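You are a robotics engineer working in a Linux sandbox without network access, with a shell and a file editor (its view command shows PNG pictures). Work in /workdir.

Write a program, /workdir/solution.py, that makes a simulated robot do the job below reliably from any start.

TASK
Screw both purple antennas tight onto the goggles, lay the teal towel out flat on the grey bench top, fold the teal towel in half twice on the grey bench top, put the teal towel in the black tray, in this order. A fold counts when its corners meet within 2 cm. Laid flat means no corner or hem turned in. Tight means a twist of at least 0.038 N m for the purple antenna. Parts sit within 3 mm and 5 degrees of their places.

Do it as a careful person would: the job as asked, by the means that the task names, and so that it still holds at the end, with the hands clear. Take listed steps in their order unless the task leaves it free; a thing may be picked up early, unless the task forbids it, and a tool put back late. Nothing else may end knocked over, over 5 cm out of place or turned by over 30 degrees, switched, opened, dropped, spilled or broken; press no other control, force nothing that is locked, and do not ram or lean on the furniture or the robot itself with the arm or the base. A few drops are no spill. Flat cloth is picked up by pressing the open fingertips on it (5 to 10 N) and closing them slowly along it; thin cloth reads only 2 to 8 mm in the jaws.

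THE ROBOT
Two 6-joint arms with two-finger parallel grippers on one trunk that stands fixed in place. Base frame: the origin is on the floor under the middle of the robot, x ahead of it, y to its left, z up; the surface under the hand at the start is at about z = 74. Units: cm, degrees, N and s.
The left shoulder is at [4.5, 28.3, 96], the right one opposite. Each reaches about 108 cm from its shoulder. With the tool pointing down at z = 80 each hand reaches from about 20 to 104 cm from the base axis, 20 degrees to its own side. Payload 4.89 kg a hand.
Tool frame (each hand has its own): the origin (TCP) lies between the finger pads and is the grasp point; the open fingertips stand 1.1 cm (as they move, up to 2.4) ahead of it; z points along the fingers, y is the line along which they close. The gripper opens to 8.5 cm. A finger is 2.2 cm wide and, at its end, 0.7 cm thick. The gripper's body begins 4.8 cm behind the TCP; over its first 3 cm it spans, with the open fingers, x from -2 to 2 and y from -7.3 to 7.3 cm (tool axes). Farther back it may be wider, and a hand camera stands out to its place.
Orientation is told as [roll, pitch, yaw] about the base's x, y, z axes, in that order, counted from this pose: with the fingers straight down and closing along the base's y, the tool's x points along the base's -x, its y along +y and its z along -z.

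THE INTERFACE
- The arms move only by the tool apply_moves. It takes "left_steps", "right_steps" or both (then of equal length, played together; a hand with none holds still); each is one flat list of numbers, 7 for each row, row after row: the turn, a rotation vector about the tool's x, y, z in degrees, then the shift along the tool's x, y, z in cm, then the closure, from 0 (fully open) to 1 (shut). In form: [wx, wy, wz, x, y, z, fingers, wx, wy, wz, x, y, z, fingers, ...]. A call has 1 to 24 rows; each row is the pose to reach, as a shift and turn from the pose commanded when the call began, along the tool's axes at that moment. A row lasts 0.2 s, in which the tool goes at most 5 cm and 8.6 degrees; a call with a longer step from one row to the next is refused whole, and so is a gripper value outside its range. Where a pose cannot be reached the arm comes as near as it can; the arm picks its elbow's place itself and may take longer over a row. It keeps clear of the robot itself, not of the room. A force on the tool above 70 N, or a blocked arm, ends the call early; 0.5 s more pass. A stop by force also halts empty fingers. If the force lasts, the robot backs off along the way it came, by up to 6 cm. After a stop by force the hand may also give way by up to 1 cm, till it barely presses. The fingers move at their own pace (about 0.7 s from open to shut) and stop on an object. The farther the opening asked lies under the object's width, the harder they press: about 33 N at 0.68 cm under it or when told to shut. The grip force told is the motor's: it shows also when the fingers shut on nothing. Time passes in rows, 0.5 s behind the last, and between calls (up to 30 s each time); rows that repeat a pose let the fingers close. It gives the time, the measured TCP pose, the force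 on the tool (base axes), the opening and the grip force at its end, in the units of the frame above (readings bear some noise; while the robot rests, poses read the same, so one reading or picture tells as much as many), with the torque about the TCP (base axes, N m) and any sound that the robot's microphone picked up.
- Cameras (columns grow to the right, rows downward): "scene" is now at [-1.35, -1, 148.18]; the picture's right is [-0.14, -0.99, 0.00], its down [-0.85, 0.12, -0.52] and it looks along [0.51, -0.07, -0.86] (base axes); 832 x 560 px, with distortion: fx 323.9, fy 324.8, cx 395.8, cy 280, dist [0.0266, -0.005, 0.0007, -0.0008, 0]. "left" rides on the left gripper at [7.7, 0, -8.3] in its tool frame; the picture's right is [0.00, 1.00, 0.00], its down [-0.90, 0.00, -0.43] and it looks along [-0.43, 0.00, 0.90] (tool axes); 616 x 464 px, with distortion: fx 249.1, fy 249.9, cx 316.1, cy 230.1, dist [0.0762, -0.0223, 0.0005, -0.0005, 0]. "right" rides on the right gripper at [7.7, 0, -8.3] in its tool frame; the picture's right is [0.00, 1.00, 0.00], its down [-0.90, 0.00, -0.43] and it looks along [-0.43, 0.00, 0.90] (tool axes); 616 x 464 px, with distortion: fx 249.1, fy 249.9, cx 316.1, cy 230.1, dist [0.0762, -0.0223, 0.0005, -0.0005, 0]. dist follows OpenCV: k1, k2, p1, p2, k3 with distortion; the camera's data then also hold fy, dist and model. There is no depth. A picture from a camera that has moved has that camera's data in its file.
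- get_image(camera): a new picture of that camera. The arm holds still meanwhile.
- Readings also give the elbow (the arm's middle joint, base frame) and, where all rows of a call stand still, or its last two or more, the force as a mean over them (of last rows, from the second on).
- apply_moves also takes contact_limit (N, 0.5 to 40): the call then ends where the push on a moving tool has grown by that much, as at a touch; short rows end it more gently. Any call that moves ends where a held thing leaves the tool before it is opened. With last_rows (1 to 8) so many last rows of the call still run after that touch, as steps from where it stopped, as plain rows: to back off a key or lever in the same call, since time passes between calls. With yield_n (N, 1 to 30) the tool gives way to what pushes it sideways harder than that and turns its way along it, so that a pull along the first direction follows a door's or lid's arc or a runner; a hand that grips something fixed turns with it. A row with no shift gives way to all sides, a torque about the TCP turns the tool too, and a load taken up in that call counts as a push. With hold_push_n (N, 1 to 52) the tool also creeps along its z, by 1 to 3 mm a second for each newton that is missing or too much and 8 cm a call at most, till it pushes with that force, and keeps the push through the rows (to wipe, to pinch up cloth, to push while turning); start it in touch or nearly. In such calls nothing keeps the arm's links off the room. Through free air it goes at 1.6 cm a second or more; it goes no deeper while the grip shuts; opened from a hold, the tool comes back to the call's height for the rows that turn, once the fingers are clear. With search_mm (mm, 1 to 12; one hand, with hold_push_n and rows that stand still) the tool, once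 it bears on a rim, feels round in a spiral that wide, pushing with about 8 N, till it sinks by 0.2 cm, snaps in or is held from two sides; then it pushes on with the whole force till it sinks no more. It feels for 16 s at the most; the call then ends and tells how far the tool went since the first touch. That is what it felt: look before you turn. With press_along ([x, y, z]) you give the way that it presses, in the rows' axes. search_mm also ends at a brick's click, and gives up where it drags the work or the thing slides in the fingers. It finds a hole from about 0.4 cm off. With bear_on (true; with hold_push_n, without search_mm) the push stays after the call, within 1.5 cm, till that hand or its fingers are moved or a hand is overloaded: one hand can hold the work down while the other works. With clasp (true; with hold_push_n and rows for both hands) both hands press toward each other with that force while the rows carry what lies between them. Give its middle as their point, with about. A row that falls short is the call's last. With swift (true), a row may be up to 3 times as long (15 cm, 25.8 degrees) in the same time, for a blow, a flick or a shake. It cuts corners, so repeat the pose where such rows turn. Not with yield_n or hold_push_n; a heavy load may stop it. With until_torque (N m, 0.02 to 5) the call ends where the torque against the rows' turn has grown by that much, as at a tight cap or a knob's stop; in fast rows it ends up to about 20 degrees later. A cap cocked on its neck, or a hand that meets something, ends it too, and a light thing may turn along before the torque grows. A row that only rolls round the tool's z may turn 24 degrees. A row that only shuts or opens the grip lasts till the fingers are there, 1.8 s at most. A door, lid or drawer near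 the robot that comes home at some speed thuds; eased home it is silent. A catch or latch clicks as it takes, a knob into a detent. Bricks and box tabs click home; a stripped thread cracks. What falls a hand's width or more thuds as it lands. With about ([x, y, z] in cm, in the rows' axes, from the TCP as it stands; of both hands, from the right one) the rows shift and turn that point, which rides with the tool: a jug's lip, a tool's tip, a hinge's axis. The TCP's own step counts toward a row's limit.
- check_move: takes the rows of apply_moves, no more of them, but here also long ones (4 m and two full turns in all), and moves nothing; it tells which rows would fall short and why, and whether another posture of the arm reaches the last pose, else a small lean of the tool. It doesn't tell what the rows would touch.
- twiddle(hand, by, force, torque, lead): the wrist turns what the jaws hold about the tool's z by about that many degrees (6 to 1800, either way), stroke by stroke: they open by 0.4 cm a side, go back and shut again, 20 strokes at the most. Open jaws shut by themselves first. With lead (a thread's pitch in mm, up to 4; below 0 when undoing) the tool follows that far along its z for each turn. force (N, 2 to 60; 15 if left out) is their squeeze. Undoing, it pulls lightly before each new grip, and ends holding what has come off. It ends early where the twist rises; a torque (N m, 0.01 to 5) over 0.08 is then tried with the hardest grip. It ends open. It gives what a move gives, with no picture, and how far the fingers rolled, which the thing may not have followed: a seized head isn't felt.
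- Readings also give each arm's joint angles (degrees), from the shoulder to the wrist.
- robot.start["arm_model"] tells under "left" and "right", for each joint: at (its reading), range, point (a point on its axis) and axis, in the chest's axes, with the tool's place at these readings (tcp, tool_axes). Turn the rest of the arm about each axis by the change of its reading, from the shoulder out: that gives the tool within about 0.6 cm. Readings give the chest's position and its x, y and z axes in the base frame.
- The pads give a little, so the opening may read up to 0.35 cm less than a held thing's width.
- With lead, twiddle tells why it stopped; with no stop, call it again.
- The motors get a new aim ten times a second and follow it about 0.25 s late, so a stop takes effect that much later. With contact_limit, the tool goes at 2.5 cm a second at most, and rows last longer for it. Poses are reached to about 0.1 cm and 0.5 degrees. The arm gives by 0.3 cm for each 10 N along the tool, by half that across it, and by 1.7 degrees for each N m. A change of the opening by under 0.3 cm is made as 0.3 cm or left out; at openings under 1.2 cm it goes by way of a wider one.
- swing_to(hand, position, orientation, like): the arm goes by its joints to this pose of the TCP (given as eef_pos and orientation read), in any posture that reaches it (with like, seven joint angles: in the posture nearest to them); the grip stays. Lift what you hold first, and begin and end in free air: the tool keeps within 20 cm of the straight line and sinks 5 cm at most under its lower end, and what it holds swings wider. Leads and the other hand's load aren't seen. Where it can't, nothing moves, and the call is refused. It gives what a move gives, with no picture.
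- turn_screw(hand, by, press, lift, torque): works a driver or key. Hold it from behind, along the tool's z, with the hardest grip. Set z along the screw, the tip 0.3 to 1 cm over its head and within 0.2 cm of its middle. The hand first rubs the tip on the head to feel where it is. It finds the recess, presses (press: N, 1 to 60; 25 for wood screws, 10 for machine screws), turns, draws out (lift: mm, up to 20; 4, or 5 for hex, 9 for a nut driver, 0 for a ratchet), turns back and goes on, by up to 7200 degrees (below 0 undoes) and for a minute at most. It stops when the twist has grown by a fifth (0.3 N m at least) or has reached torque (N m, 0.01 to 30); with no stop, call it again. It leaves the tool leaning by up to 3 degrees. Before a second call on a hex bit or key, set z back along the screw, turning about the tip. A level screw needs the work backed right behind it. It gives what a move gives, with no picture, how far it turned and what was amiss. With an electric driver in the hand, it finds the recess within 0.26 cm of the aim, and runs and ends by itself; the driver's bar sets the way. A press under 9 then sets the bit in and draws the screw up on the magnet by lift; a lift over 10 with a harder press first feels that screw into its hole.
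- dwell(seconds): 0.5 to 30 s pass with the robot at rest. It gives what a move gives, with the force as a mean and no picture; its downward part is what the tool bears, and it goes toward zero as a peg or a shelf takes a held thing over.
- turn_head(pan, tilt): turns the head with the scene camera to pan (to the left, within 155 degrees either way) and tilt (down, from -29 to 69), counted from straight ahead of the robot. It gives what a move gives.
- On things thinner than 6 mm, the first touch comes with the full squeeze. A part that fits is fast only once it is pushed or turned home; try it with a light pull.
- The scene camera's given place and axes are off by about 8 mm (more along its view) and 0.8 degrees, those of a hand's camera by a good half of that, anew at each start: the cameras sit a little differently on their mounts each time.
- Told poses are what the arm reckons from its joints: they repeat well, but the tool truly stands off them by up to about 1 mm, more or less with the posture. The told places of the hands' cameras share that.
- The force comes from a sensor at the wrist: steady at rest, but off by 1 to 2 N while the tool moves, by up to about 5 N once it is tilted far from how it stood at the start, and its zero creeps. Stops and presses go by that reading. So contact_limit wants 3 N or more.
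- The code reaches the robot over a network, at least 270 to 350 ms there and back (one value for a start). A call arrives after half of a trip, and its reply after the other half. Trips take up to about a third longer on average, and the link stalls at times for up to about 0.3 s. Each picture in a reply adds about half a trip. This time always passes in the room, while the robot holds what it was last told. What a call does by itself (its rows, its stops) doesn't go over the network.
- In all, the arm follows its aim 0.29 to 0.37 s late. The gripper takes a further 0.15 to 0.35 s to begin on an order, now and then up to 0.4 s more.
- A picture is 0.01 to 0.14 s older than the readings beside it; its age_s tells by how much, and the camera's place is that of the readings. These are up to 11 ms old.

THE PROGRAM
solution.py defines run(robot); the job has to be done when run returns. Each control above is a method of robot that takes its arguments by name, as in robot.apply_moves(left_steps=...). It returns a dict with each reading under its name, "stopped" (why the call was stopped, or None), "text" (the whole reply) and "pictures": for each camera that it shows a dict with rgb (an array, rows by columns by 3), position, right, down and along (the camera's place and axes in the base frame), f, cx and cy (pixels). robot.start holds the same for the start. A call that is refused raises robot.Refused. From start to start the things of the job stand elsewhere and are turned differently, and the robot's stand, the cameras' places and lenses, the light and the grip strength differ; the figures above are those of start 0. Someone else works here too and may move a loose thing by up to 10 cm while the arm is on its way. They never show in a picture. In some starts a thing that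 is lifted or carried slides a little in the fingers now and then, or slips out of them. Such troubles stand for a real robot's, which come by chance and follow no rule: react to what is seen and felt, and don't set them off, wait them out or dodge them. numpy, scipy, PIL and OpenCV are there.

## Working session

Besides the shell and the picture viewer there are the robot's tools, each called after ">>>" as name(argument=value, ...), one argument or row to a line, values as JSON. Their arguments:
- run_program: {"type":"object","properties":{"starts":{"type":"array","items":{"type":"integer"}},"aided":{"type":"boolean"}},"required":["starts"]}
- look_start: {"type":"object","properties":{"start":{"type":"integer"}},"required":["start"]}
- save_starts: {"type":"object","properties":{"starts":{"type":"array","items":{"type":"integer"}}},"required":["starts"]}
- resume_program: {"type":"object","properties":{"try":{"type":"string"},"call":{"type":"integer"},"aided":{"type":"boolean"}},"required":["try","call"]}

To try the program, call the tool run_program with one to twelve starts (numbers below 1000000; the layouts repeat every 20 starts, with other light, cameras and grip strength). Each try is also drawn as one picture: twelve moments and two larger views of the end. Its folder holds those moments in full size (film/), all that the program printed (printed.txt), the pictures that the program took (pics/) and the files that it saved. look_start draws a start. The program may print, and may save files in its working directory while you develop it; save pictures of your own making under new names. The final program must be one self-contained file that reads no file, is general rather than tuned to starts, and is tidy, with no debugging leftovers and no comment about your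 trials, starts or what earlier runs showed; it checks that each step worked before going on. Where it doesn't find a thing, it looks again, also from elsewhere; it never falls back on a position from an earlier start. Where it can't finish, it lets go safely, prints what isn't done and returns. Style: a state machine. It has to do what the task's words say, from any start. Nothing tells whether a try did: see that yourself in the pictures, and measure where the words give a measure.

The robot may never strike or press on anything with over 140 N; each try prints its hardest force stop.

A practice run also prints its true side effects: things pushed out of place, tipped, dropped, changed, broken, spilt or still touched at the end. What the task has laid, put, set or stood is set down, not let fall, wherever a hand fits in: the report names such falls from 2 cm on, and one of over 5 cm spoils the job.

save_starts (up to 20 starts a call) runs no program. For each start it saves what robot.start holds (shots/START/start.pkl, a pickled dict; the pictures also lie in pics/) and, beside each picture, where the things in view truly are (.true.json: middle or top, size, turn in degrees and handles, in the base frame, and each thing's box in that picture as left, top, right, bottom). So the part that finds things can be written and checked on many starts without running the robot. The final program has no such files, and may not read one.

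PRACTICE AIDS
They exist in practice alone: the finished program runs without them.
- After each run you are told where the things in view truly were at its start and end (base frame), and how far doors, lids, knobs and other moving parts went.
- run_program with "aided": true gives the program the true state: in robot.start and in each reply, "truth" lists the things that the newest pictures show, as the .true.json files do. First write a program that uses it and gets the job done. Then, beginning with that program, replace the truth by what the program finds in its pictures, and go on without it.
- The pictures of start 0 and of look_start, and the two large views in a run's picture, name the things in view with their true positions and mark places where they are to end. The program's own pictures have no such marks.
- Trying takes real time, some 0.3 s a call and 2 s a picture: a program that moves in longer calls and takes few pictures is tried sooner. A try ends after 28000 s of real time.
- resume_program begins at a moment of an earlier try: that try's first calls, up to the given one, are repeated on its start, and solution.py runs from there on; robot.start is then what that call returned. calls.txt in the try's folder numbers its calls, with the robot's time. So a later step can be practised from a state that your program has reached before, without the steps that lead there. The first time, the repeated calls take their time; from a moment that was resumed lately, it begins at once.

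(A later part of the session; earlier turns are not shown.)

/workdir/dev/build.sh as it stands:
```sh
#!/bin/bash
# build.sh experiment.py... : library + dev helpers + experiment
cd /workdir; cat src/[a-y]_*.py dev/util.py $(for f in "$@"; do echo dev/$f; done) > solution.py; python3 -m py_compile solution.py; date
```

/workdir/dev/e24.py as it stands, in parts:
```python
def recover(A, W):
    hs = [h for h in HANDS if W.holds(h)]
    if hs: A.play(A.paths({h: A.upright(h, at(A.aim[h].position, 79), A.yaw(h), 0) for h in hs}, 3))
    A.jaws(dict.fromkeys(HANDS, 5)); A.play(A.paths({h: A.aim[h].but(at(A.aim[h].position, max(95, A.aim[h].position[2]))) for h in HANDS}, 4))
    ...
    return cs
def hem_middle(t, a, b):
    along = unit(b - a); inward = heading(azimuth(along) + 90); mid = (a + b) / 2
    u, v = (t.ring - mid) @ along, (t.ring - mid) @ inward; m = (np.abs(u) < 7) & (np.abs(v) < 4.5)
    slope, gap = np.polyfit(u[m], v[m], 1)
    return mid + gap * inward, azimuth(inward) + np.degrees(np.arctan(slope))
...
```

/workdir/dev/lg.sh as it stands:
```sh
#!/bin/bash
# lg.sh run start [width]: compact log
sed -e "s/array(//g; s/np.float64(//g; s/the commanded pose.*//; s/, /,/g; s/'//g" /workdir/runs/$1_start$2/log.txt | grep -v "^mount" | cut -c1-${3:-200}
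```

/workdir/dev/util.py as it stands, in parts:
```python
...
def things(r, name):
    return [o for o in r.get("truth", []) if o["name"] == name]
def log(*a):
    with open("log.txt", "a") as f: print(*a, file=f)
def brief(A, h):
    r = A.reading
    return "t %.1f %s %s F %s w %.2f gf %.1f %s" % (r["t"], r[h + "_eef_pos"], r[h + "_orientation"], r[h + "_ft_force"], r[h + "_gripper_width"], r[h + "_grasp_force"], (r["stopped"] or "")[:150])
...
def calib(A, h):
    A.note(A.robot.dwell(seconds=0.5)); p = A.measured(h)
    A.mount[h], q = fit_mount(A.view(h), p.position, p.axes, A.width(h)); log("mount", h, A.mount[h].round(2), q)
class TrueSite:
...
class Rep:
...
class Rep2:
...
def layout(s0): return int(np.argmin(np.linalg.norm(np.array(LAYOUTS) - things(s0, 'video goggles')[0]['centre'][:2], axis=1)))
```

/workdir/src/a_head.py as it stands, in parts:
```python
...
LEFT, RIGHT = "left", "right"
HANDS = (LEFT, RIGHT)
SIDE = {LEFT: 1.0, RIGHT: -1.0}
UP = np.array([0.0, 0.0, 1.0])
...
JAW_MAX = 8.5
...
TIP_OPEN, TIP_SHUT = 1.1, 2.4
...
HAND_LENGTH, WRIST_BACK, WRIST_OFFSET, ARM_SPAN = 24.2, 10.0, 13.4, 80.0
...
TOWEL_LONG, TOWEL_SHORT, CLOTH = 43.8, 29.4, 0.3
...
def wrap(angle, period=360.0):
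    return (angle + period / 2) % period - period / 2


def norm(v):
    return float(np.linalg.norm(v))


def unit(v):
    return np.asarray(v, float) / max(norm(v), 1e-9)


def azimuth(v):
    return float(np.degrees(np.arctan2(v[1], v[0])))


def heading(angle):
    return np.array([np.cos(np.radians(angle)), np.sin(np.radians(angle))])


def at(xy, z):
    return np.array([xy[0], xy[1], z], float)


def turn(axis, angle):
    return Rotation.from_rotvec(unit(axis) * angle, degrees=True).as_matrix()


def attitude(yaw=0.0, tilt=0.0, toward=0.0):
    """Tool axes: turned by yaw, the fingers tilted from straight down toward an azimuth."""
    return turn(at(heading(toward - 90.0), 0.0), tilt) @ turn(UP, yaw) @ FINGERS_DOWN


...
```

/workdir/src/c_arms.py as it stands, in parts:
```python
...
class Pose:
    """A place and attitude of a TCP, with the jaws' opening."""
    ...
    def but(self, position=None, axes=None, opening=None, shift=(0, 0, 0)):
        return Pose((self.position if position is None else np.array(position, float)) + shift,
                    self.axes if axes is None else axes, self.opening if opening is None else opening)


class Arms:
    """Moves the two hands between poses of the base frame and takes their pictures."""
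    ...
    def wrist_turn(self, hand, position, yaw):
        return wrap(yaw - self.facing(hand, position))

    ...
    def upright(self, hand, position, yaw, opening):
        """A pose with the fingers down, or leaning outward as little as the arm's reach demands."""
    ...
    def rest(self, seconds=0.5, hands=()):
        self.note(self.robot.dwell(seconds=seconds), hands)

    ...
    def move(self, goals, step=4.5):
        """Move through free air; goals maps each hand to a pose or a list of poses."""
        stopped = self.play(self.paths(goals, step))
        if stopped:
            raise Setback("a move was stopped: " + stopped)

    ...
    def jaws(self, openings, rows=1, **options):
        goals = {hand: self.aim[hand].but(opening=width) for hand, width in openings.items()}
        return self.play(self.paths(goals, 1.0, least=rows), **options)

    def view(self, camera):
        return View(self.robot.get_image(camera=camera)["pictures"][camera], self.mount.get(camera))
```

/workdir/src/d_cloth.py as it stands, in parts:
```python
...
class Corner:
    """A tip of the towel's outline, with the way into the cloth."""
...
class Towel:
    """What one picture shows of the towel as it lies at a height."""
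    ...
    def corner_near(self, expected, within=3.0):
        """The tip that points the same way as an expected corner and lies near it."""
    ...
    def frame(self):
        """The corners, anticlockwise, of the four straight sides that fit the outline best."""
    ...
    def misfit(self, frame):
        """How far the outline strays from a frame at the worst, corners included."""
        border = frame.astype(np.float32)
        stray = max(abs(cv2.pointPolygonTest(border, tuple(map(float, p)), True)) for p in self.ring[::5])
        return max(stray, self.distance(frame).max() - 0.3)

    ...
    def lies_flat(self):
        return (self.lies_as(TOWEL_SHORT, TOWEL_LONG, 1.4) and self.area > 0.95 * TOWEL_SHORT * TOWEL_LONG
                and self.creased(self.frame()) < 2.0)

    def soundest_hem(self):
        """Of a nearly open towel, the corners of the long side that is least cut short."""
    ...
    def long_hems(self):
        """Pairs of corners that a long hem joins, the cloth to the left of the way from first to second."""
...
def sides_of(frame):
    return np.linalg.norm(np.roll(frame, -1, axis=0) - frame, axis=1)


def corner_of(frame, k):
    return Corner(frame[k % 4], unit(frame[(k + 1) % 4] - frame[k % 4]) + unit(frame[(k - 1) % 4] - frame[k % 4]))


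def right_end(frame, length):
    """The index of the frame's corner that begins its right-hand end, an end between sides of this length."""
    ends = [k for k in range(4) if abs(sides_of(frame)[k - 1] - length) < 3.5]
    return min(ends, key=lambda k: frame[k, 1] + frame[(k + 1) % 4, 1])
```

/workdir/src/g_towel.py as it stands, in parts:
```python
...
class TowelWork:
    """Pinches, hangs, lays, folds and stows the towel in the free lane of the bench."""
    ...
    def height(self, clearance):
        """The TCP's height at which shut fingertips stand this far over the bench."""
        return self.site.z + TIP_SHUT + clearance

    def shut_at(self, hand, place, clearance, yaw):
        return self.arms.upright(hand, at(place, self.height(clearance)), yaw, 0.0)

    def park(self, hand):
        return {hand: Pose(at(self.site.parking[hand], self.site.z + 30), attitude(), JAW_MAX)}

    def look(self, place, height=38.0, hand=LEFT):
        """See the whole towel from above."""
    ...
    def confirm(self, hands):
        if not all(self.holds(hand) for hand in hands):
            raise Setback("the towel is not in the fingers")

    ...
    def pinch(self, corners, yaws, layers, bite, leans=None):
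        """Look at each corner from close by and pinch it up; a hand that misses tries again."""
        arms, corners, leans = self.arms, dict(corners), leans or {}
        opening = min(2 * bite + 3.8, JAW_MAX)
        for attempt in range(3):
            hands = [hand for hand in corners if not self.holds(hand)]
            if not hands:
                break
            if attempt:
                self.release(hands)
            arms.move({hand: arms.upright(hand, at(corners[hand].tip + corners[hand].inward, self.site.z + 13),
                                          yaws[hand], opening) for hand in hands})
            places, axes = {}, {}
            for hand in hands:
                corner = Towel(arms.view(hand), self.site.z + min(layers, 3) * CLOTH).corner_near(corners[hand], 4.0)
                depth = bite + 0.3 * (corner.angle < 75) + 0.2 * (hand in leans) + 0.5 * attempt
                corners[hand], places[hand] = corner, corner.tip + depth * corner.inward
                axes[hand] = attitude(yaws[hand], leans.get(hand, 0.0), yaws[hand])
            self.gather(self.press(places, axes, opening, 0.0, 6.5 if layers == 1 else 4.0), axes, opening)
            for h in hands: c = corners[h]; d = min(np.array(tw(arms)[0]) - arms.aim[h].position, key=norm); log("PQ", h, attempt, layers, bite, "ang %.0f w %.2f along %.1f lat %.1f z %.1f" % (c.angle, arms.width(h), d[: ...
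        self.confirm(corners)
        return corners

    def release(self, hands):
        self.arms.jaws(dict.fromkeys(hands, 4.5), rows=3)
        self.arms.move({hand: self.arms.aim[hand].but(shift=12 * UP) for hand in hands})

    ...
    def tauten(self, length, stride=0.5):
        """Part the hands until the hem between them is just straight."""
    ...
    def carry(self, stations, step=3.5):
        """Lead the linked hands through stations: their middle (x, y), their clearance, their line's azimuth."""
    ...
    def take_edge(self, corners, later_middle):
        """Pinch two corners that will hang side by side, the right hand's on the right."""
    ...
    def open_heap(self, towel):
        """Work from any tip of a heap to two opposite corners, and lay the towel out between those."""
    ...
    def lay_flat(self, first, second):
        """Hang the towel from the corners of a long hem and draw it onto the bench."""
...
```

View /workdir/v/a.png

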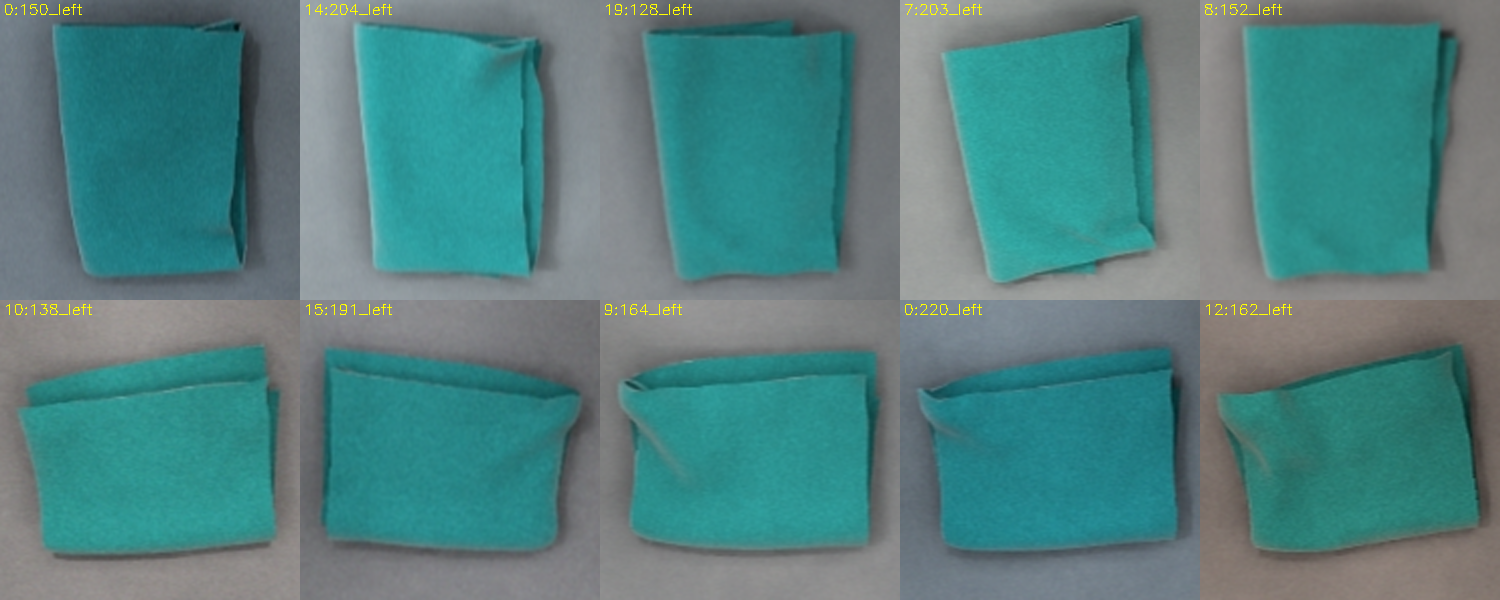

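```bash
cd /workdir && python3 - <<'E'
s=open('dev/e24.py').read()
head=s[:s.index('def hem_middle(')]
new='''
def drape(W, t):
    A, site = W.arms, W.site; frame = t.frame(); k = right_end(frame, TOWEL_LONG); ahead = np.array([1.0, 0.0])
    start = np.array([max(site.front - 2.0, 37.0), max(site.right - 3.0, 3.0) + TOWEL_SHORT / 2])
    W.rep = rep = Rep2(A, 1)
    W.take_edge({LEFT: corner_of(frame, k), RIGHT: corner_of(frame, k + 1)}, start)
    middle, line, _ = W.line()
    W.carry([(middle[:2] + 3 * heading(line - 90), 14.0, line), (start + 6 * ahead, TOWEL_LONG + 4, 90), (start, TOWEL_LONG + 2, 90)], step=4.5)
    W.tauten(TOWEL_SHORT)
    W.carry([(start + run * ahead, clearance, 90) for run, clearance in ((6, TOWEL_LONG - 6), (28, 23), (42, 17), (24, 12), (19, 9))])
    tips = {h: Towel(A.view(h), site.z + CLOTH).corner_near(Corner(start + (9.0, SIDE[h] * TOWEL_SHORT / 2), (1.0, -SIDE[h])), 9.0).tip for h in HANDS}
    log("  under", (tips[LEFT] - start).round(1), (tips[RIGHT] - start).round(1), "span %.1f" % W.span)
    line = azimuth(tips[LEFT] - tips[RIGHT]); back = heading(line - 90)
    end = tips[LEFT] + (P["s"] - W.span / 2) * heading(line) - 0.1 * back
    W.carry([(end + 4 * back, 5.0, line), (end + 1.2 * back, 2.1, line), (end, 0.6, line)], step=1.5)
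    W.release(HANDS); rep("FOLD1", tips[LEFT])
    return (tips[LEFT] + tips[RIGHT]) / 2 + 11 * back, tips
def flip(W, t, tips):
    A, site = W.arms, W.site; frame = t.frame(); k = right_end(frame, TOWEL_SHORT)
    goal = tips[LEFT]; way = unit(frame[k - 1] - frame[k] + frame[(k + 2) % 4] - frame[(k + 1) % 4]); across = heading(azimuth(way) - 90.0)
    corners = {LEFT: corner_of(frame, k), RIGHT: corner_of(frame, k + 1)}; yaws = {h: azimuth(c.inward) for h, c in corners.items()}
    W.rep = rep = Rep(A, goal, way, across); rep("START")
    c = W.pinch(corners, yaws, 2, {LEFT: 1.6, RIGHT: 1.0}, leans={LEFT: P["pre"]} if P["pre"] else None)[LEFT]; rep("GRIP")
    held, crease, inward = A.aim[LEFT], A.aim[RIGHT].position[:2], unit(across - way); half = norm(goal - c.tip) / 2; middle = (goal + c.tip) / 2
    roll = Rotation.from_matrix(attitude(azimuth(-inward), 55.0, azimuth(inward)) @ held.axes.T).as_rotvec()
    def loose(angle, radius):
        share = min(1.0, angle / 125.0); axes = Rotation.from_rotvec(share * roll).as_matrix() @ held.axes; u = heading(180 - angle)
        return Pose(at(middle + radius * u[0] * way + (1.2 + 1.5 * share) * across, site.z + 1.5 + radius * u[1]) - axes @ (0, 0, TIP_SHUT - 0.4), axes, 0.0)
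    def creased(run, clearance): return W.shut_at(RIGHT, crease + run * way - 0.6 * min(1, run / 14) * across, clearance, yaws[RIGHT])
    r = P["r"]
    A.move({LEFT: [loose(a, q) for a, q in ((20, 13.0), (45, 12.2), (70, r - 0.2), (95, r - 0.6), (120, r - 0.6), (145, r - 0.6))],
            RIGHT: [creased(*st) for st in ((2, 5.5), (6, 10), (11, 12), (15.5, 12), (19.5, 10.3), (22, 7.3))]}, step=2.5)
    W.confirm(HANDS); rep("MID")
    A.move({LEFT: loose(152, r - 0.5), RIGHT: creased(22.4, 4.0)}, step=2.0); W.release([RIGHT])
    A.move({LEFT: loose(167, r)}, step=1.5); W.confirm([LEFT]); rep("SET")
    A.move({RIGHT: A.upright(RIGHT, at(middle + 6 * across - 7 * way, 74 + 17), azimuth(way) - 180, 4.5) if 0 else A.upright(RIGHT, at(middle + 12 * across - 3 * way, 74 + 20), azimuth(across), 4.5)})
    def crease_now():
        ring = Towel(A.view(RIGHT), 76.0).ring - goal; return [round(float((ring[np.abs(ring @ across - d) < 1] @ way).min()), 1) for d in (3, 11, 19)]
    log("  crease", crease_now())
    A.jaws({LEFT: 7.0}, rows=4); rep("OPEN")
    A.move({LEFT: [A.aim[LEFT].but(shift=at(-3 * inward, rise)) for rise in (3.0, 12.0)]}); A.rest(1.0); rep("FOLD2"); log("  crease", crease_now())
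    return middle + 7 * way + 11 * across, goal
def lean_in(A, h, position, yaw, opening):
    r = norm(position[:2] - A.root[h][:2]); least = np.interp(position[2], (80, 100), (33, 24))
    if r >= least: return A.upright(h, position, yaw, opening)
    return Pose(position, attitude(yaw, np.degrees(np.arcsin((least - r) / HAND_LENGTH)), azimuth(A.root[h] - position)), opening)
def stow_four(W, t, near, depth):
    A, site = W.arms, W.site; frame = t.frame(); k = int(np.argmin(np.linalg.norm(frame - near, axis=1)))
    s, l = sorted((frame[(k + 1) % 4] - frame[k], frame[k - 1] - frame[k]), key=norm); inward = unit(unit(s) + unit(l))
    tip = t.corner_near(Corner(frame[k], inward), 6.0).tip
    A.move(W.park(LEFT)); turning = wrap(site.tray_heading + 180.0 - azimuth(l)); diagonal = 2 * (frame.mean(axis=0) - tip) - depth * inward
    end = site.tray + turn(UP, turning)[:2, :2] @ (tip + depth * inward - frame.mean(axis=0))
    length = norm(diagonal); trail = heading(azimuth(diagonal) + turning); start = end + (length + P["drag"]) * trail
    yaw = min((azimuth(inward), azimuth(inward) + 180), key=lambda y: max(abs(A.wrist_turn(RIGHT, p, y + d)) for p, d in ((tip, 0), (start, turning), (end, turning))))
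    c = W.pinch({RIGHT: Corner(tip, inward)}, {RIGHT: yaw}, 4, {RIGHT: depth})[RIGHT]; grip = c.tip + depth * inward; W.rep("SGRIP")
    at_ = lambda place, clearance, y: lean_in(A, RIGHT, at(place, W.height(clearance)), y, 0.0)
    A.move({RIGHT: [at_(grip + 0.3 * diagonal, 0.6 * length, yaw), at_(grip + 0.5 * diagonal, length + 13, yaw), at_(start - 4 * trail, length + 13, yaw + turning), at_(start, length + 3, yaw + turning)]}, step=3.5)
    W.confirm([RIGHT])
    A.move({RIGHT: [at_(place, clearance, yaw + turning) for place, clearance in ((start - 6 * trail, length - 5), (end + 4 * trail, 7), (end, 0.7))]}, step=2.5)
    W.rep.o = end - depth * heading(azimuth(inward) + turning); W.rep.w, W.rep.a = heading(azimuth(W.rep.w) + turning), heading(azimuth(W.rep.a) + turning)
    W.rep("STOWED"); A.jaws({RIGHT: 2 * depth + 2.0}, rows=4); A.move({RIGHT: A.aim[RIGHT].but(shift=14 * UP)}); A.rest(1.0); W.rep("FREE")
def run(robot):
    global P
    A = Arms(robot); s0 = robot.start
    VAR = [3, 10, 11, 13, 15, 16, 17, 9, 1, 0, 7, 6].index(layout(s0))
    P = dict(r=(10.8, 11.5, 12.2)[VAR % 3], pre=(0, 20)[VAR // 3 % 2], s=(0.3, 1.0)[VAR // 6], drag=(-3, 1)[VAR % 2])
    site = TrueSite(s0); W = TowelWork(A, site); log("variant", VAR, P, site.near, site.right)
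    calib(A, LEFT); calib(A, RIGHT)
    place = np.array(things(s0, "teal towel")[0]["centre"][:2]); stage = 0; lays = 0; fails = 0; by_hem = False; smoothed = False
    for it in range(16):
        try:
            if A.reading["t"] > 300 and stage == 0: print("slow"); return
            t = W.look(place); f = t.frame(); place = np.array([site.near + 15, site.right + 22])
            log("STATE", stage, "t %.0f" % A.reading["t"], "sides", sides_of(f).round(1), "misfit %.1f creased %.1f area %.0f" % (t.misfit(f), t.creased(f), t.area), [round(h[0], 2) for h in t.long_hems()])
            if stage == 1:
                place, near = flip(W, t, tips); stage = 2; continue
            if stage == 2:
                stow_four(W, t, near, 2.3); t = W.look(site.tray + (6, 0), 28, RIGHT); f = t.frame(); log("END", sides_of(f).round(1), (f - site.tray).round(1).tolist(), A.reading["t"]); print("done", VAR); return
            if t.lies_flat() or (lays >= 2 and t.area > 1200):
                place, tips = drape(W, t); stage = 1; continue
            if t.area > 1100: W.lay_flat(*t.soundest_hem()); lays += 1; by_hem = False; continue
            hems = [h for h in t.long_hems() if h[0] > 0.6]
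            if hems and not by_hem:
                best = max(hems, key=lambda h: h[0] - 0.01 * (abs(h[1].angle - 90) + abs(h[2].angle - 90)))
                W.lay_flat(best[1], best[2]); lays += 1; by_hem = True; continue
            by_hem = False; W.open_heap(t)
        except Setback as e:
            log("SETBACK", e, brief(A, LEFT), brief(A, RIGHT)); A.view("scene"); fails += 1
            if fails > 1 or stage: print("setback", stage, str(e)[:40]); return
            recover(A, W)
'''
open('dev/e25.py','w').write(head+new)
g=open('src/g_towel.py').read()
g=g.replace("        opening = min(2 * bite + 3.8, JAW_MAX)\n","        bites = bite if isinstance(bite, dict) else dict.fromkeys(corners, bite)\n        opening = min(2 * max(bites.values()) + 3.8, JAW_MAX)\n")
g=g.replace("depth = bite + 0.3","depth = bites[hand] + 0.3")
g=g.replace("axes[hand] = attitude(yaws[hand], leans.get(hand, 0.0), yaws[hand])","axes[hand] = (attitude(yaws[hand], leans[hand], yaws[hand]) if hand in leans\n                              else arms.upright(hand, at(places[hand], self.site.z + 11), yaws[hand], opening).axes)")
open('src/g_towel.py','w').write(g)
E
bash dev/build.sh e25.py; for s in 3 11 15 16 17 9 0; do bash dev/lg.sh 035 $s 200 | grep -B4 -m1 "^STOP" | head -5; done | cut -c1-150 | head -24
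```

```text
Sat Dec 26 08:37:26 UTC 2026
LOOK [46.3 19.2] ([[36.6,45.5,75.4],[53.4,25.5,74.5],[35.1,-7.0,76.8],[58.3,8.1,74.5]],0.53,77.3)
STATE 0 t 144 sides [55.9 22.3 29.6 32.8] misfit 13.9 creased 85.6 area 658 [0.9]
  press [0.00 2.7,0.00 0.5]
  press [-0.19 7.1,-0.30 9.9]
STOP stopped in row 10 (left hand): the force on the tool passed its limit at 70 N (the readings are from after the stop); 
LOOK [50.3 14. ] ([[62.2,4.4,74.3],[39.4,-11.8,75.0],[61.8,23.7,74.5],[38.8,39.6,76.1]],0.57,76.9)
STATE 0 t 65 sides [52.8 28.  33.2 19.8] misfit 12.2 creased 28.1 area 723 [1.0,0.4]
  press [0.00 1.9,0.00 0.8]
  press [-0.23 6.7,-0.28 8.5]
STOP stopped in row 10 (left hand): the force on the tool passed its limit at 70 N (the readings are from after the stop); 
LOOK [53.1 25.7] ([[67.0,3.9,74.3],[38.0,3.8,74.4],[37.7,47.4,74.6],[67.1,47.7,74.3]],1.0,74.8)
STATE 0 t 180 sides [43.3 29.5 43.2 29.9] misfit 1.0 creased 2.1 area 1285 [1.0,1.0]
  press [0.00 3.8,0.00 3.9]
  press [-0.14 6.6,-0.13 5.5]
STOP stopped in row 12 (left hand): the force on the tool passed its limit at 70 N (the readings are from after the stop); 
STATE 0 t 71 sides [53.6 27.2 35.4 19.3] misfit 12.6 creased 28.1 area 730 [1.0,0.3]
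  press [0.00 4.8,0.00 1.0]
  press [-0.08 4.6,-0.28 9.5]
  press [-0.18 8.4,-0.12 6.9]
STOP stopped in row 9 (left hand): the force on the tool passed its limit at 70 N (the readings are from after the stop); 
LOOK [47.8 17.4] ([[60.7,8.6,74.3],[36.6,-8.7,74.3],[57.8,26.0,74.3],[35.5,42.5,76.4]],0.6,76.9)
STATE 0 t 67 sides [51.8 24.6 41.3 19.2] misfit 12.3 creased 29.1 area 746 [1.0,0.23]
  press [0.00 2.2,0.00 3.9]
  press [-0.22 6.2,-0.13 7.1]
```

```bash
cd /workdir && for s in 3 15 9; do grep -m1 "^STOP" runs/035_start$s/log.txt | cut -c1-700; done; grep -n "force on the tool" runs/035_start15/calls.txt | head -3; grep -c "passed its limit" runs/03[2345]_start*/log.txt | awk -F: '{s+=$2; n++} END {print s, n}'; grep -h "passed its limit" runs/03[2345]_start*/log.txt | cut -c1-45 | sort | uniq -c
```

```text
STOP stopped in row 10 (left hand): the force on the tool passed its limit at 70 N (the readings are from after the stop); the commanded pose is  t: 160.7 | left_eef_pos: [35.94, 45.1, 76.45] | left_orientation: [0.3, 0.2, 95.7] | left_ft_force: [1.3, 0.6, -1.0] | left_torque: [-0.09, 0.12, 0.01] | left_gripper_width: 0.36 | left_grasp_force: 14.1 | left_joint angles: [-32.4, 7.4, 0.0, 155.4, 162.3, 90.0, 63.3] | left_elbow: [10.99, 44.3, 138.11] | right_eef_pos: [57.46, 8.3, 76.42] | right_orientation: [0.1, -0.1, 161.3] | right_ft_force: [-1.6, -0.1, -0.1] | right_torque: [0.09, -0.16, -0.02] | right_gripper_width: 0.24 | right_grasp_force: 42.5 | right_joint angles: [33.6, 45.9, 0.0, 83.6
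STOP stopped in row 12 (left hand): the force on the tool passed its limit at 70 N (the readings are from after the stop); the commanded pose is  t: 193.8 | left_eef_pos: [38.5, 46.87, 76.49] | left_orientation: [-0.4, 0.1, -45.2] | left_ft_force: [-1.4, -1.8, 0.4] | left_torque: [0.12, -0.12, -0.01] | left_gripper_width: 0.48 | left_grasp_force: 5.6 | left_joint angles: [-32.6, 10.0, 0.0, 151.0, 160.7, 90.0, -77.8] | left_elbow: [12.58, 45.39, 137.9] | right_eef_pos: [38.49, 4.23, 76.42] | right_orientation: [0.0, 0.1, 44.9] | right_ft_force: [-3.2, -0.5, 5.7] | right_torque: [-0.21, 0.1, 0.01] | right_gripper_width: 0.36 | right_grasp_force: 2.5 | right_joint angles: [41.2, 31.1, 0.0, 113.
STOP stopped in row 13 (left hand): the force on the tool passed its limit at 70 N (the readings are from after the stop); the commanded pose is  t: 128.0 | left_eef_pos: [35.4, 56.65, 76.4] | left_orientation: [0.1, 0.0, 109.2] | left_ft_force: [0.6, 0.4, 0.7] | left_torque: [0.0, 0.02, 0.01] | left_gripper_width: 0.12 | left_grasp_force: 35.9 | left_joint angles: [-50.5, 10.3, 0.0, 151.2, 161.5, 90.0, 58.6] | left_elbow: [11.4, 47.42, 137.8] | right_eef_pos: [58.23, 22.27, 76.41] | right_orientation: [0.0, 0.0, 172.2] | right_ft_force: [1.1, -0.7, 1.3] | right_torque: [0.0, 0.23, 0.03] | right_gripper_width: 0.52 | right_grasp_force: 6.8 | right_joint angles: [41.6, 59.1, 0.0, 56.8, 116.0,
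25 48
      7 STOP stopped in row 10 (left hand): the force
      8 STOP stopped in row 11 (left hand): the force
      4 STOP stopped in row 12 (left hand): the force
      1 STOP stopped in row 13 (left hand): the force
      2 STOP stopped in row 2 (left hand): the force 
      3 STOP stopped in row 9 (left hand): the force 
```

>>> run_program(
  starts=[3,10,11,13,15,16,17,9,1,0,7,6],
  aided=true,
)

```text
start 3: the program ran to its end; ended at 268 s after 127 calls; force stops 0; side effects: none; picture: runs/036_start3/film.png
truly, at the start (base frame, cm): video goggles middle [45.1, -24.2, 76.6], turned 64.0 degrees; purple antenna middle [64.5, -30.9, 74.8], turned -63.0 degrees; purple antenna middle [68.3, -25.8, 74.8], turned 150.0 degrees; teal towel middle [61.2, -1.1, 76.6], its own corners [[60.4, 1.2, 74.3], [52.7, -9.6, 74.7], [68.4, -9.6, 74.8], [55.0, 10.9, 76.0]], 23% lying open; grey bench top top [64.9, 16.0, 74.0], turned -90.0 degrees; black tray top [48.9, -51.8, 74.4], turned -90.0 degrees; antenna holder middle [58.9, -29.0, 74.9], turned -90.0 degrees; black tray middle [48.9, -51.8, 75.7], turned -90.0 degrees
truly, at the end (base frame, cm): video goggles middle [45.1, -24.2, 76.6], turned 64.0 degrees; purple antenna middle [68.3, -25.8, 74.8], turned 150.0 degrees; teal towel middle [56.7, 24.7, 75.3], its own corners [[46.2, 30.6, 74.3], [46.0, 29.3, 76.9], [44.0, 30.4, 75.4], [46.4, 30.7, 74.8]], 28% lying open; grey bench top top [64.9, 16.0, 74.0], turned -90.0 degrees
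setback 1 a move was stopped: the arm fell short

start 10: the program ran to its end; ended at 196 s after 95 calls; force stops 0; side effects: none; picture: runs/036_start10/film.png
truly, at the start (base frame, cm): video goggles middle [47.6, -18.3, 76.6], turned -73.0 degrees; purple antenna middle [70.5, -28.8, 74.8], turned 92.0 degrees; purple antenna middle [62.9, -32.0, 74.8], turned -2.0 degrees; teal towel middle [59.3, 8.0, 76.6], its own corners [[56.9, 11.1, 74.3], [52.6, -2.2, 74.7], [64.9, 13.5, 74.4], [52.4, 19.3, 74.3]], 25% lying open; grey bench top top [69.9, 21.0, 74.0], turned -90.0 degrees; black tray top [53.9, -46.8, 74.4], turned -90.0 degrees; antenna holder middle [63.9, -24.0, 74.9], turned -90.0 degrees; black tray middle [53.9, -46.8, 75.7], turned -90.0 degrees
truly, at the end (base frame, cm): video goggles middle [47.6, -18.3, 76.6], turned -73.0 degrees; teal towel middle [56.5, 25.5, 75.3], its own corners [[44.6, 31.7, 76.3], [45.9, 31.2, 74.9], [45.9, 30.8, 74.3], [45.6, 30.0, 77.3]], 28% lying open; grey bench top top [69.9, 21.0, 74.0], turned -90.0 degrees; antenna holder middle [63.9, -24.0, 74.9], turned -90.0 degrees
setback 1 a move was stopped: the arm fell short

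start 11: the program ran to its end; ended at 209 s after 103 calls; force stops 0; side effects: pit towel is still touched; picture: runs/036_start11/film.png
truly, at the start (base frame, cm): video goggles middle [46.4, -28.5, 76.6], turned -39.0 degrees; purple antenna middle [67.4, -41.8, 74.8], turned 39.0 degrees; purple antenna middle [60.3, -33.3, 74.8], turned 178.0 degrees; teal towel middle [56.3, -2.4, 76.4], its own corners [[55.4, 1.5, 74.3], [49.9, -11.6, 74.5], [63.7, -10.6, 77.6], [49.2, 11.2, 74.3]], 25% lying open; grey bench top top [69.9, 11.0, 74.0], turned -90.0 degrees; black tray top [53.9, -56.8, 74.4], turned -90.0 degrees; antenna holder middle [63.9, -34.0, 74.9], turned -90.0 degrees; black tray middle [53.9, -56.8, 75.7], turned -90.0 degrees
truly, at the end (base frame, cm): video goggles middle [46.4, -28.5, 76.6], turned -39.0 degrees; purple antenna middle [67.4, -41.8, 74.8], turned 39.0 degrees; purple antenna middle [60.3, -33.3, 74.8], turned 178.0 degrees; teal towel middle [56.1, 24.8, 76.1], its own corners [[47.6, 26.7, 83.3], [45.5, 31.6, 74.9], [45.4, 31.3, 74.3], [48.7, 25.8, 82.7]], 26% lying open; grey bench top top [69.9, 11.0, 74.0], turned -90.0 degrees; black tray top [53.9, -56.8, 74.4], turned -90.0 degrees
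setback 1 a move was stopped: the arm fell short

start 13: the program ran to its end; ended at 228 s after 109 calls; force stops 0; side effects: pit towel is still touched; picture: runs/036_start13/film.png
truly, at the start (base frame, cm): video goggles middle [43.9, -18.8, 76.6], turned 122.0 degrees; purple antenna middle [66.5, -29.8, 74.8], turned 18.0 degrees; purple antenna middle [67.0, -21.3, 74.8], turned 93.0 degrees; teal towel middle [55.8, 8.0, 76.5], its own corners [[54.5, 11.2, 74.3], [48.4, -1.1, 74.6], [63.2, -0.5, 75.5], [49.0, 21.0, 74.3]], 25% lying open; grey bench top top [64.9, 21.0, 74.0], turned -90.0 degrees; black tray top [48.9, -46.8, 74.4], turned -90.0 degrees; antenna holder middle [58.9, -24.0, 74.9], turned -90.0 degrees; black tray middle [48.9, -46.8, 75.7], turned -90.0 degrees
truly, at the end (base frame, cm): video goggles middle [43.9, -18.8, 76.6], turned 122.0 degrees; teal towel middle [56.5, 22.7, 75.7], its own corners [[48.3, 24.7, 81.3], [45.9, 27.7, 74.9], [45.7, 27.2, 74.5], [50.7, 24.2, 81.8]], 25% lying open; grey bench top top [64.9, 21.0, 74.0], turned -90.0 degrees; black tray top [48.9, -46.8, 74.4], turned -90.0 degrees
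setback 1 a move was stopped: the arm fell short

start 15: the program ran to its end; ended at 197 s after 95 calls; force stops 1, the hardest at 70 N; side effects: none; picture: runs/036_start15/film.png
truly, at the start (base frame, cm): video goggles middle [31.9, -14.1, 76.6], turned 59.0 degrees; purple antenna middle [37.7, -31.7, 74.8], turned -1.0 degrees; purple antenna middle [30.6, -32.5, 74.8], turned 91.0 degrees; teal towel middle [50.1, 7.8, 76.4], its own corners [[48.9, 10.1, 74.3], [41.2, -0.4, 74.9], [56.9, -1.1, 77.0], [43.2, 17.7, 74.3]], 25% lying open; grey bench top top [54.9, 21.0, 74.0], turned -90.0 degrees; black tray top [38.9, -46.8, 74.4], turned -90.0 degrees; antenna holder middle [48.9, -24.0, 74.9], turned -90.0 degrees; black tray middle [38.9, -46.8, 75.7], turned -90.0 degrees
truly, at the end (base frame, cm): video goggles middle [31.9, -14.1, 76.6], turned 59.0 degrees; purple antenna middle [37.7, -31.7, 74.8], turned -1.0 degrees; purple antenna middle [30.6, -32.5, 74.8], turned 91.0 degrees; teal towel middle [57.4, 24.7, 75.3], its own corners [[45.3, 30.9, 75.2], [46.8, 29.8, 74.9], [46.8, 29.3, 74.3], [45.8, 29.6, 76.5]], 28% lying open; grey bench top top [54.9, 21.0, 74.0], turned -90.0 degrees; antenna holder middle [48.9, -24.0, 74.9], turned -90.0 degrees
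setback 1 a move was stopped: the arm fell short

start 16: the program ran to its end; ended at 178 s after 91 calls; force stops 1, the hardest at 70 N; side effects: pit towel is still touched; picture: runs/036_start16/film.png
truly, at the start (base frame, cm): video goggles middle [39.0, -25.7, 76.6], turned 105.0 degrees; purple antenna middle [56.0, -24.4, 74.8], turned -120.0 degrees; purple antenna middle [48.7, -41.6, 74.8], turned 94.0 degrees; teal towel middle [45.8, -9.3, 76.7], its own corners [[45.2, -7.4, 74.3], [36.9, -17.2, 74.8], [54.7, -9.9, 76.0], [40.6, 4.2, 74.3]], 23% lying open; grey bench top top [59.9, 11.0, 74.0], turned -90.0 degrees; black tray top [43.9, -56.8, 74.4], turned -90.0 degrees; black tray middle [43.9, -56.8, 75.7], turned -90.0 degrees; antenna holder middle [53.9, -34.0, 74.9], turned -90.0 degrees
truly, at the end (base frame, cm): video goggles middle [39.0, -25.7, 76.6], turned 105.0 degrees; purple antenna middle [48.7, -41.6, 74.8], turned 94.0 degrees; teal towel middle [57.2, 23.0, 75.6], its own corners [[49.5, 25.7, 81.8], [47.1, 28.2, 74.9], [46.9, 27.6, 74.3], [50.9, 25.7, 81.9]], 26% lying open; grey bench top top [59.9, 11.0, 74.0], turned -90.0 degrees; black tray top [43.9, -56.8, 74.4], turned -90.0 degrees
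setback 1 a move was stopped: the arm fell short

start 17: the program ran to its end; ended at 183 s after 92 calls; force stops 1, the hardest at 70 N; side effects: pit towel is still touched; picture: runs/036_start17/film.png
truly, at the start (base frame, cm): video goggles middle [35.4, -25.6, 76.6], turned 1.0 degrees; purple antenna middle [46.6, -14.6, 74.8], turned 60.0 degrees; purple antenna middle [57.6, -21.0, 74.8], turned 7.0 degrees; teal towel middle [53.0, -1.1, 76.6], its own corners [[52.4, 1.2, 74.3], [44.0, -9.0, 74.7], [60.8, -0.2, 75.3], [49.3, 14.2, 74.3]], 25% lying open; grey bench top top [59.9, 21.0, 74.0], turned -90.0 degrees; black tray top [43.9, -46.8, 74.4], turned -90.0 degrees; antenna holder middle [53.9, -24.0, 74.9], turned -90.0 degrees; black tray middle [43.9, -46.8, 75.7], turned -90.0 degrees
truly, at the end (base frame, cm): video goggles middle [35.4, -25.6, 76.6], turned 1.0 degrees; purple antenna middle [46.6, -14.6, 74.8], turned 60.0 degrees; purple antenna middle [57.6, -21.0, 74.8], turned 7.0 degrees; teal towel middle [55.7, 24.3, 75.7], its own corners [[46.8, 25.8, 81.3], [45.1, 30.3, 75.1], [44.9, 29.4, 74.6], [47.6, 25.1, 81.6]], 26% lying open; grey bench top top [59.9, 21.0, 74.0], turned -90.0 degrees; black tray top [43.9, -46.8, 74.4], turned -90.0 degrees
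setback 1 a move was stopped: the arm fell short

start 9: the program ran to its end; ended at 288 s after 137 calls; force stops 0; side effects: none; picture: runs/036_start9/film.png
truly, at the start (base frame, cm): video goggles middle [41.3, -12.8, 76.6], turned 125.0 degrees; purple antenna middle [65.5, -11.7, 74.8], turned -101.0 degrees; purple antenna middle [65.2, -23.1, 74.8], turned -47.0 degrees; teal towel middle [59.8, 7.8, 76.5], its own corners [[59.6, 10.8, 74.3], [50.8, 0.2, 74.6], [67.2, 10.9, 75.0], [56.1, 22.1, 74.3]], 24% lying open; grey bench top top [64.9, 26.0, 74.0], turned -90.0 degrees; black tray top [48.9, -41.8, 74.4], turned -90.0 degrees; antenna holder middle [58.9, -19.0, 74.9], turned -90.0 degrees; black tray middle [48.9, -41.8, 75.7], turned -90.0 degrees
truly, at the end (base frame, cm): video goggles middle [41.3, -12.8, 76.6], turned 125.0 degrees; purple antenna middle [65.5, -11.7, 74.8], turned -101.0 degrees; purple antenna middle [65.2, -23.1, 74.8], turned -47.0 degrees; teal towel middle [57.1, 27.4, 75.3], its own corners [[46.9, 33.2, 74.3], [47.6, 33.3, 78.2], [45.3, 34.6, 76.1], [46.5, 33.9, 74.7]], 28% lying open; grey bench top top [64.9, 26.0, 74.0], turned -90.0 degrees; antenna holder middle [58.9, -19.0, 74.9], turned -90.0 degrees
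setback 1 a move was stopped: the arm fell short

start 1: the program ran to its end; ended at 271 s after 125 calls; force stops 0; side effects: none; picture: runs/036_start1/film.png
truly, at the start (base frame, cm): video goggles middle [41.7, -35.2, 76.6], turned 88.0 degrees; purple antenna middle [50.4, -43.4, 74.8], turned 168.0 degrees; purple antenna middle [33.3, -27.5, 74.8], turned -95.0 degrees; teal towel middle [51.1, -10.5, 76.5], its own corners [[49.5, -8.0, 74.3], [43.7, -19.6, 74.9], [57.8, -6.9, 74.3], [43.0, 0.7, 74.3]], 24% lying open; grey bench top top [59.9, 11.0, 74.0], turned -90.0 degrees; black tray top [43.9, -56.8, 74.4], turned -90.0 degrees; antenna holder middle [53.9, -34.0, 74.9], turned -90.0 degrees; black tray middle [43.9, -56.8, 75.7], turned -90.0 degrees
truly, at the end (base frame, cm): video goggles middle [41.7, -35.2, 76.6], turned 88.0 degrees; purple antenna middle [33.3, -27.5, 74.8], turned -95.0 degrees; teal towel middle [57.9, 27.6, 75.2], its own corners [[47.5, 33.6, 77.4], [47.5, 32.4, 74.6], [48.1, 33.5, 74.8], [46.7, 35.3, 76.1]], 28% lying open; grey bench top top [59.9, 11.0, 74.0], turned -90.0 degrees; folded orange t-shirt middle [44.3, 73.2, 77.1], turned -89.0 degrees
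setback 1 a move was stopped: the arm fell short

start 0: the program ran to its end; ended at 227 s after 111 calls; force stops 0; side effects: pit towel is still touched; picture: runs/036_start0/film.png
truly, at the start (base frame, cm): video goggles middle [31.5, -10.3, 76.6], turned 123.0 degrees; purple antenna middle [56.8, -22.8, 74.8], turned 45.0 degrees; purple antenna middle [51.7, -28.4, 74.8], turned 152.0 degrees; teal towel middle [47.5, 4.2, 76.1], its own corners [[45.8, 6.1, 74.3], [38.9, -5.5, 74.7], [64.9, 5.4, 74.3], [40.1, 15.3, 75.2]], 32% lying open; grey bench top top [54.9, 26.0, 74.0], turned -90.0 degrees; black tray top [38.9, -41.8, 74.4], turned -90.0 degrees; antenna holder middle [48.9, -19.0, 74.9], turned -90.0 degrees; black tray middle [38.9, -41.8, 75.7], turned -90.0 degrees
truly, at the end (base frame, cm): video goggles middle [31.5, -10.3, 76.6], turned 123.0 degrees; teal towel middle [56.5, 26.9, 75.3], its own corners [[46.6, 32.8, 75.0], [44.6, 32.1, 76.0], [44.7, 31.0, 78.4], [46.2, 32.0, 74.3]], 28% lying open; grey bench top top [54.9, 26.0, 74.0], turned -90.0 degrees; antenna holder middle [48.9, -19.0, 74.9], turned -90.0 degrees
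setback 1 a move was stopped: the arm fell short

start 7: the program ran to its end; ended at 236 s after 112 calls; force stops 0; side effects: none; picture: runs/036_start7/film.png
truly, at the start (base frame, cm): video goggles middle [40.3, -16.4, 76.6], turned -66.0 degrees; purple antenna middle [61.2, -15.4, 74.8], turned -148.0 degrees; purple antenna middle [63.6, -30.1, 74.8], turned 36.0 degrees; teal towel middle [56.4, -2.0, 76.4], its own corners [[54.9, 0.9, 74.3], [48.9, -10.9, 75.0], [63.9, -0.2, 74.3], [48.6, 9.6, 74.3]], 24% lying open; grey bench top top [64.9, 21.0, 74.0], turned -90.0 degrees; black tray top [48.9, -46.8, 74.4], turned -90.0 degrees; antenna holder middle [58.9, -24.0, 74.9], turned -90.0 degrees; black tray middle [48.9, -46.8, 75.7], turned -90.0 degrees
truly, at the end (base frame, cm): video goggles middle [40.3, -16.4, 76.6], turned -66.0 degrees; purple antenna middle [61.2, -15.4, 74.8], turned -148.0 degrees; teal towel middle [57.8, 23.3, 75.3], its own corners [[45.3, 28.3, 75.3], [47.2, 28.6, 74.3], [47.1, 27.2, 74.5], [46.0, 27.4, 76.9]], 28% lying open; grey bench top top [64.9, 21.0, 74.0], turned -90.0 degrees; antenna holder middle [58.9, -24.0, 74.9], turned -90.0 degrees
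setback 1 a move was stopped: the arm fell short

start 6: the program ran to its end; ended at 265 s after 130 calls; force stops 1, the hardest at 70 N; side effects: none; picture: runs/036_start6/film.png
truly, at the start (base frame, cm): video goggles middle [35.1, -13.2, 76.6], turned -1.0 degrees; purple antenna middle [56.4, -17.9, 74.8], turned -121.0 degrees; purple antenna middle [54.5, -13.9, 74.8], turned -132.0 degrees; teal towel middle [47.1, 2.4, 76.3], its own corners [[46.2, 4.3, 74.3], [39.3, -5.7, 74.6], [57.4, -4.8, 77.1], [40.4, 15.1, 74.3]], 24% lying open; grey bench top top [54.9, 26.0, 74.0], turned -90.0 degrees; black tray top [38.9, -41.8, 74.4], turned -90.0 degrees; antenna holder middle [48.9, -19.0, 74.9], turned -90.0 degrees; black tray middle [38.9, -41.8, 75.7], turned -90.0 degrees
truly, at the end (base frame, cm): video goggles middle [35.1, -13.2, 76.6], turned -1.0 degrees; purple antenna middle [56.4, -17.9, 74.8], turned -121.0 degrees; purple antenna middle [54.5, -13.9, 74.8], turned -132.0 degrees; teal towel middle [56.3, 26.0, 75.3], its own corners [[45.0, 31.8, 76.6], [45.6, 30.2, 74.5], [45.9, 31.2, 74.6], [44.8, 32.2, 75.2]], 28% lying open; grey bench top top [54.9, 26.0, 74.0], turned -90.0 degrees; antenna holder middle [48.9, -19.0, 74.9], turned -90.0 degrees
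setback 1 a move was stopped: the arm fell short
```

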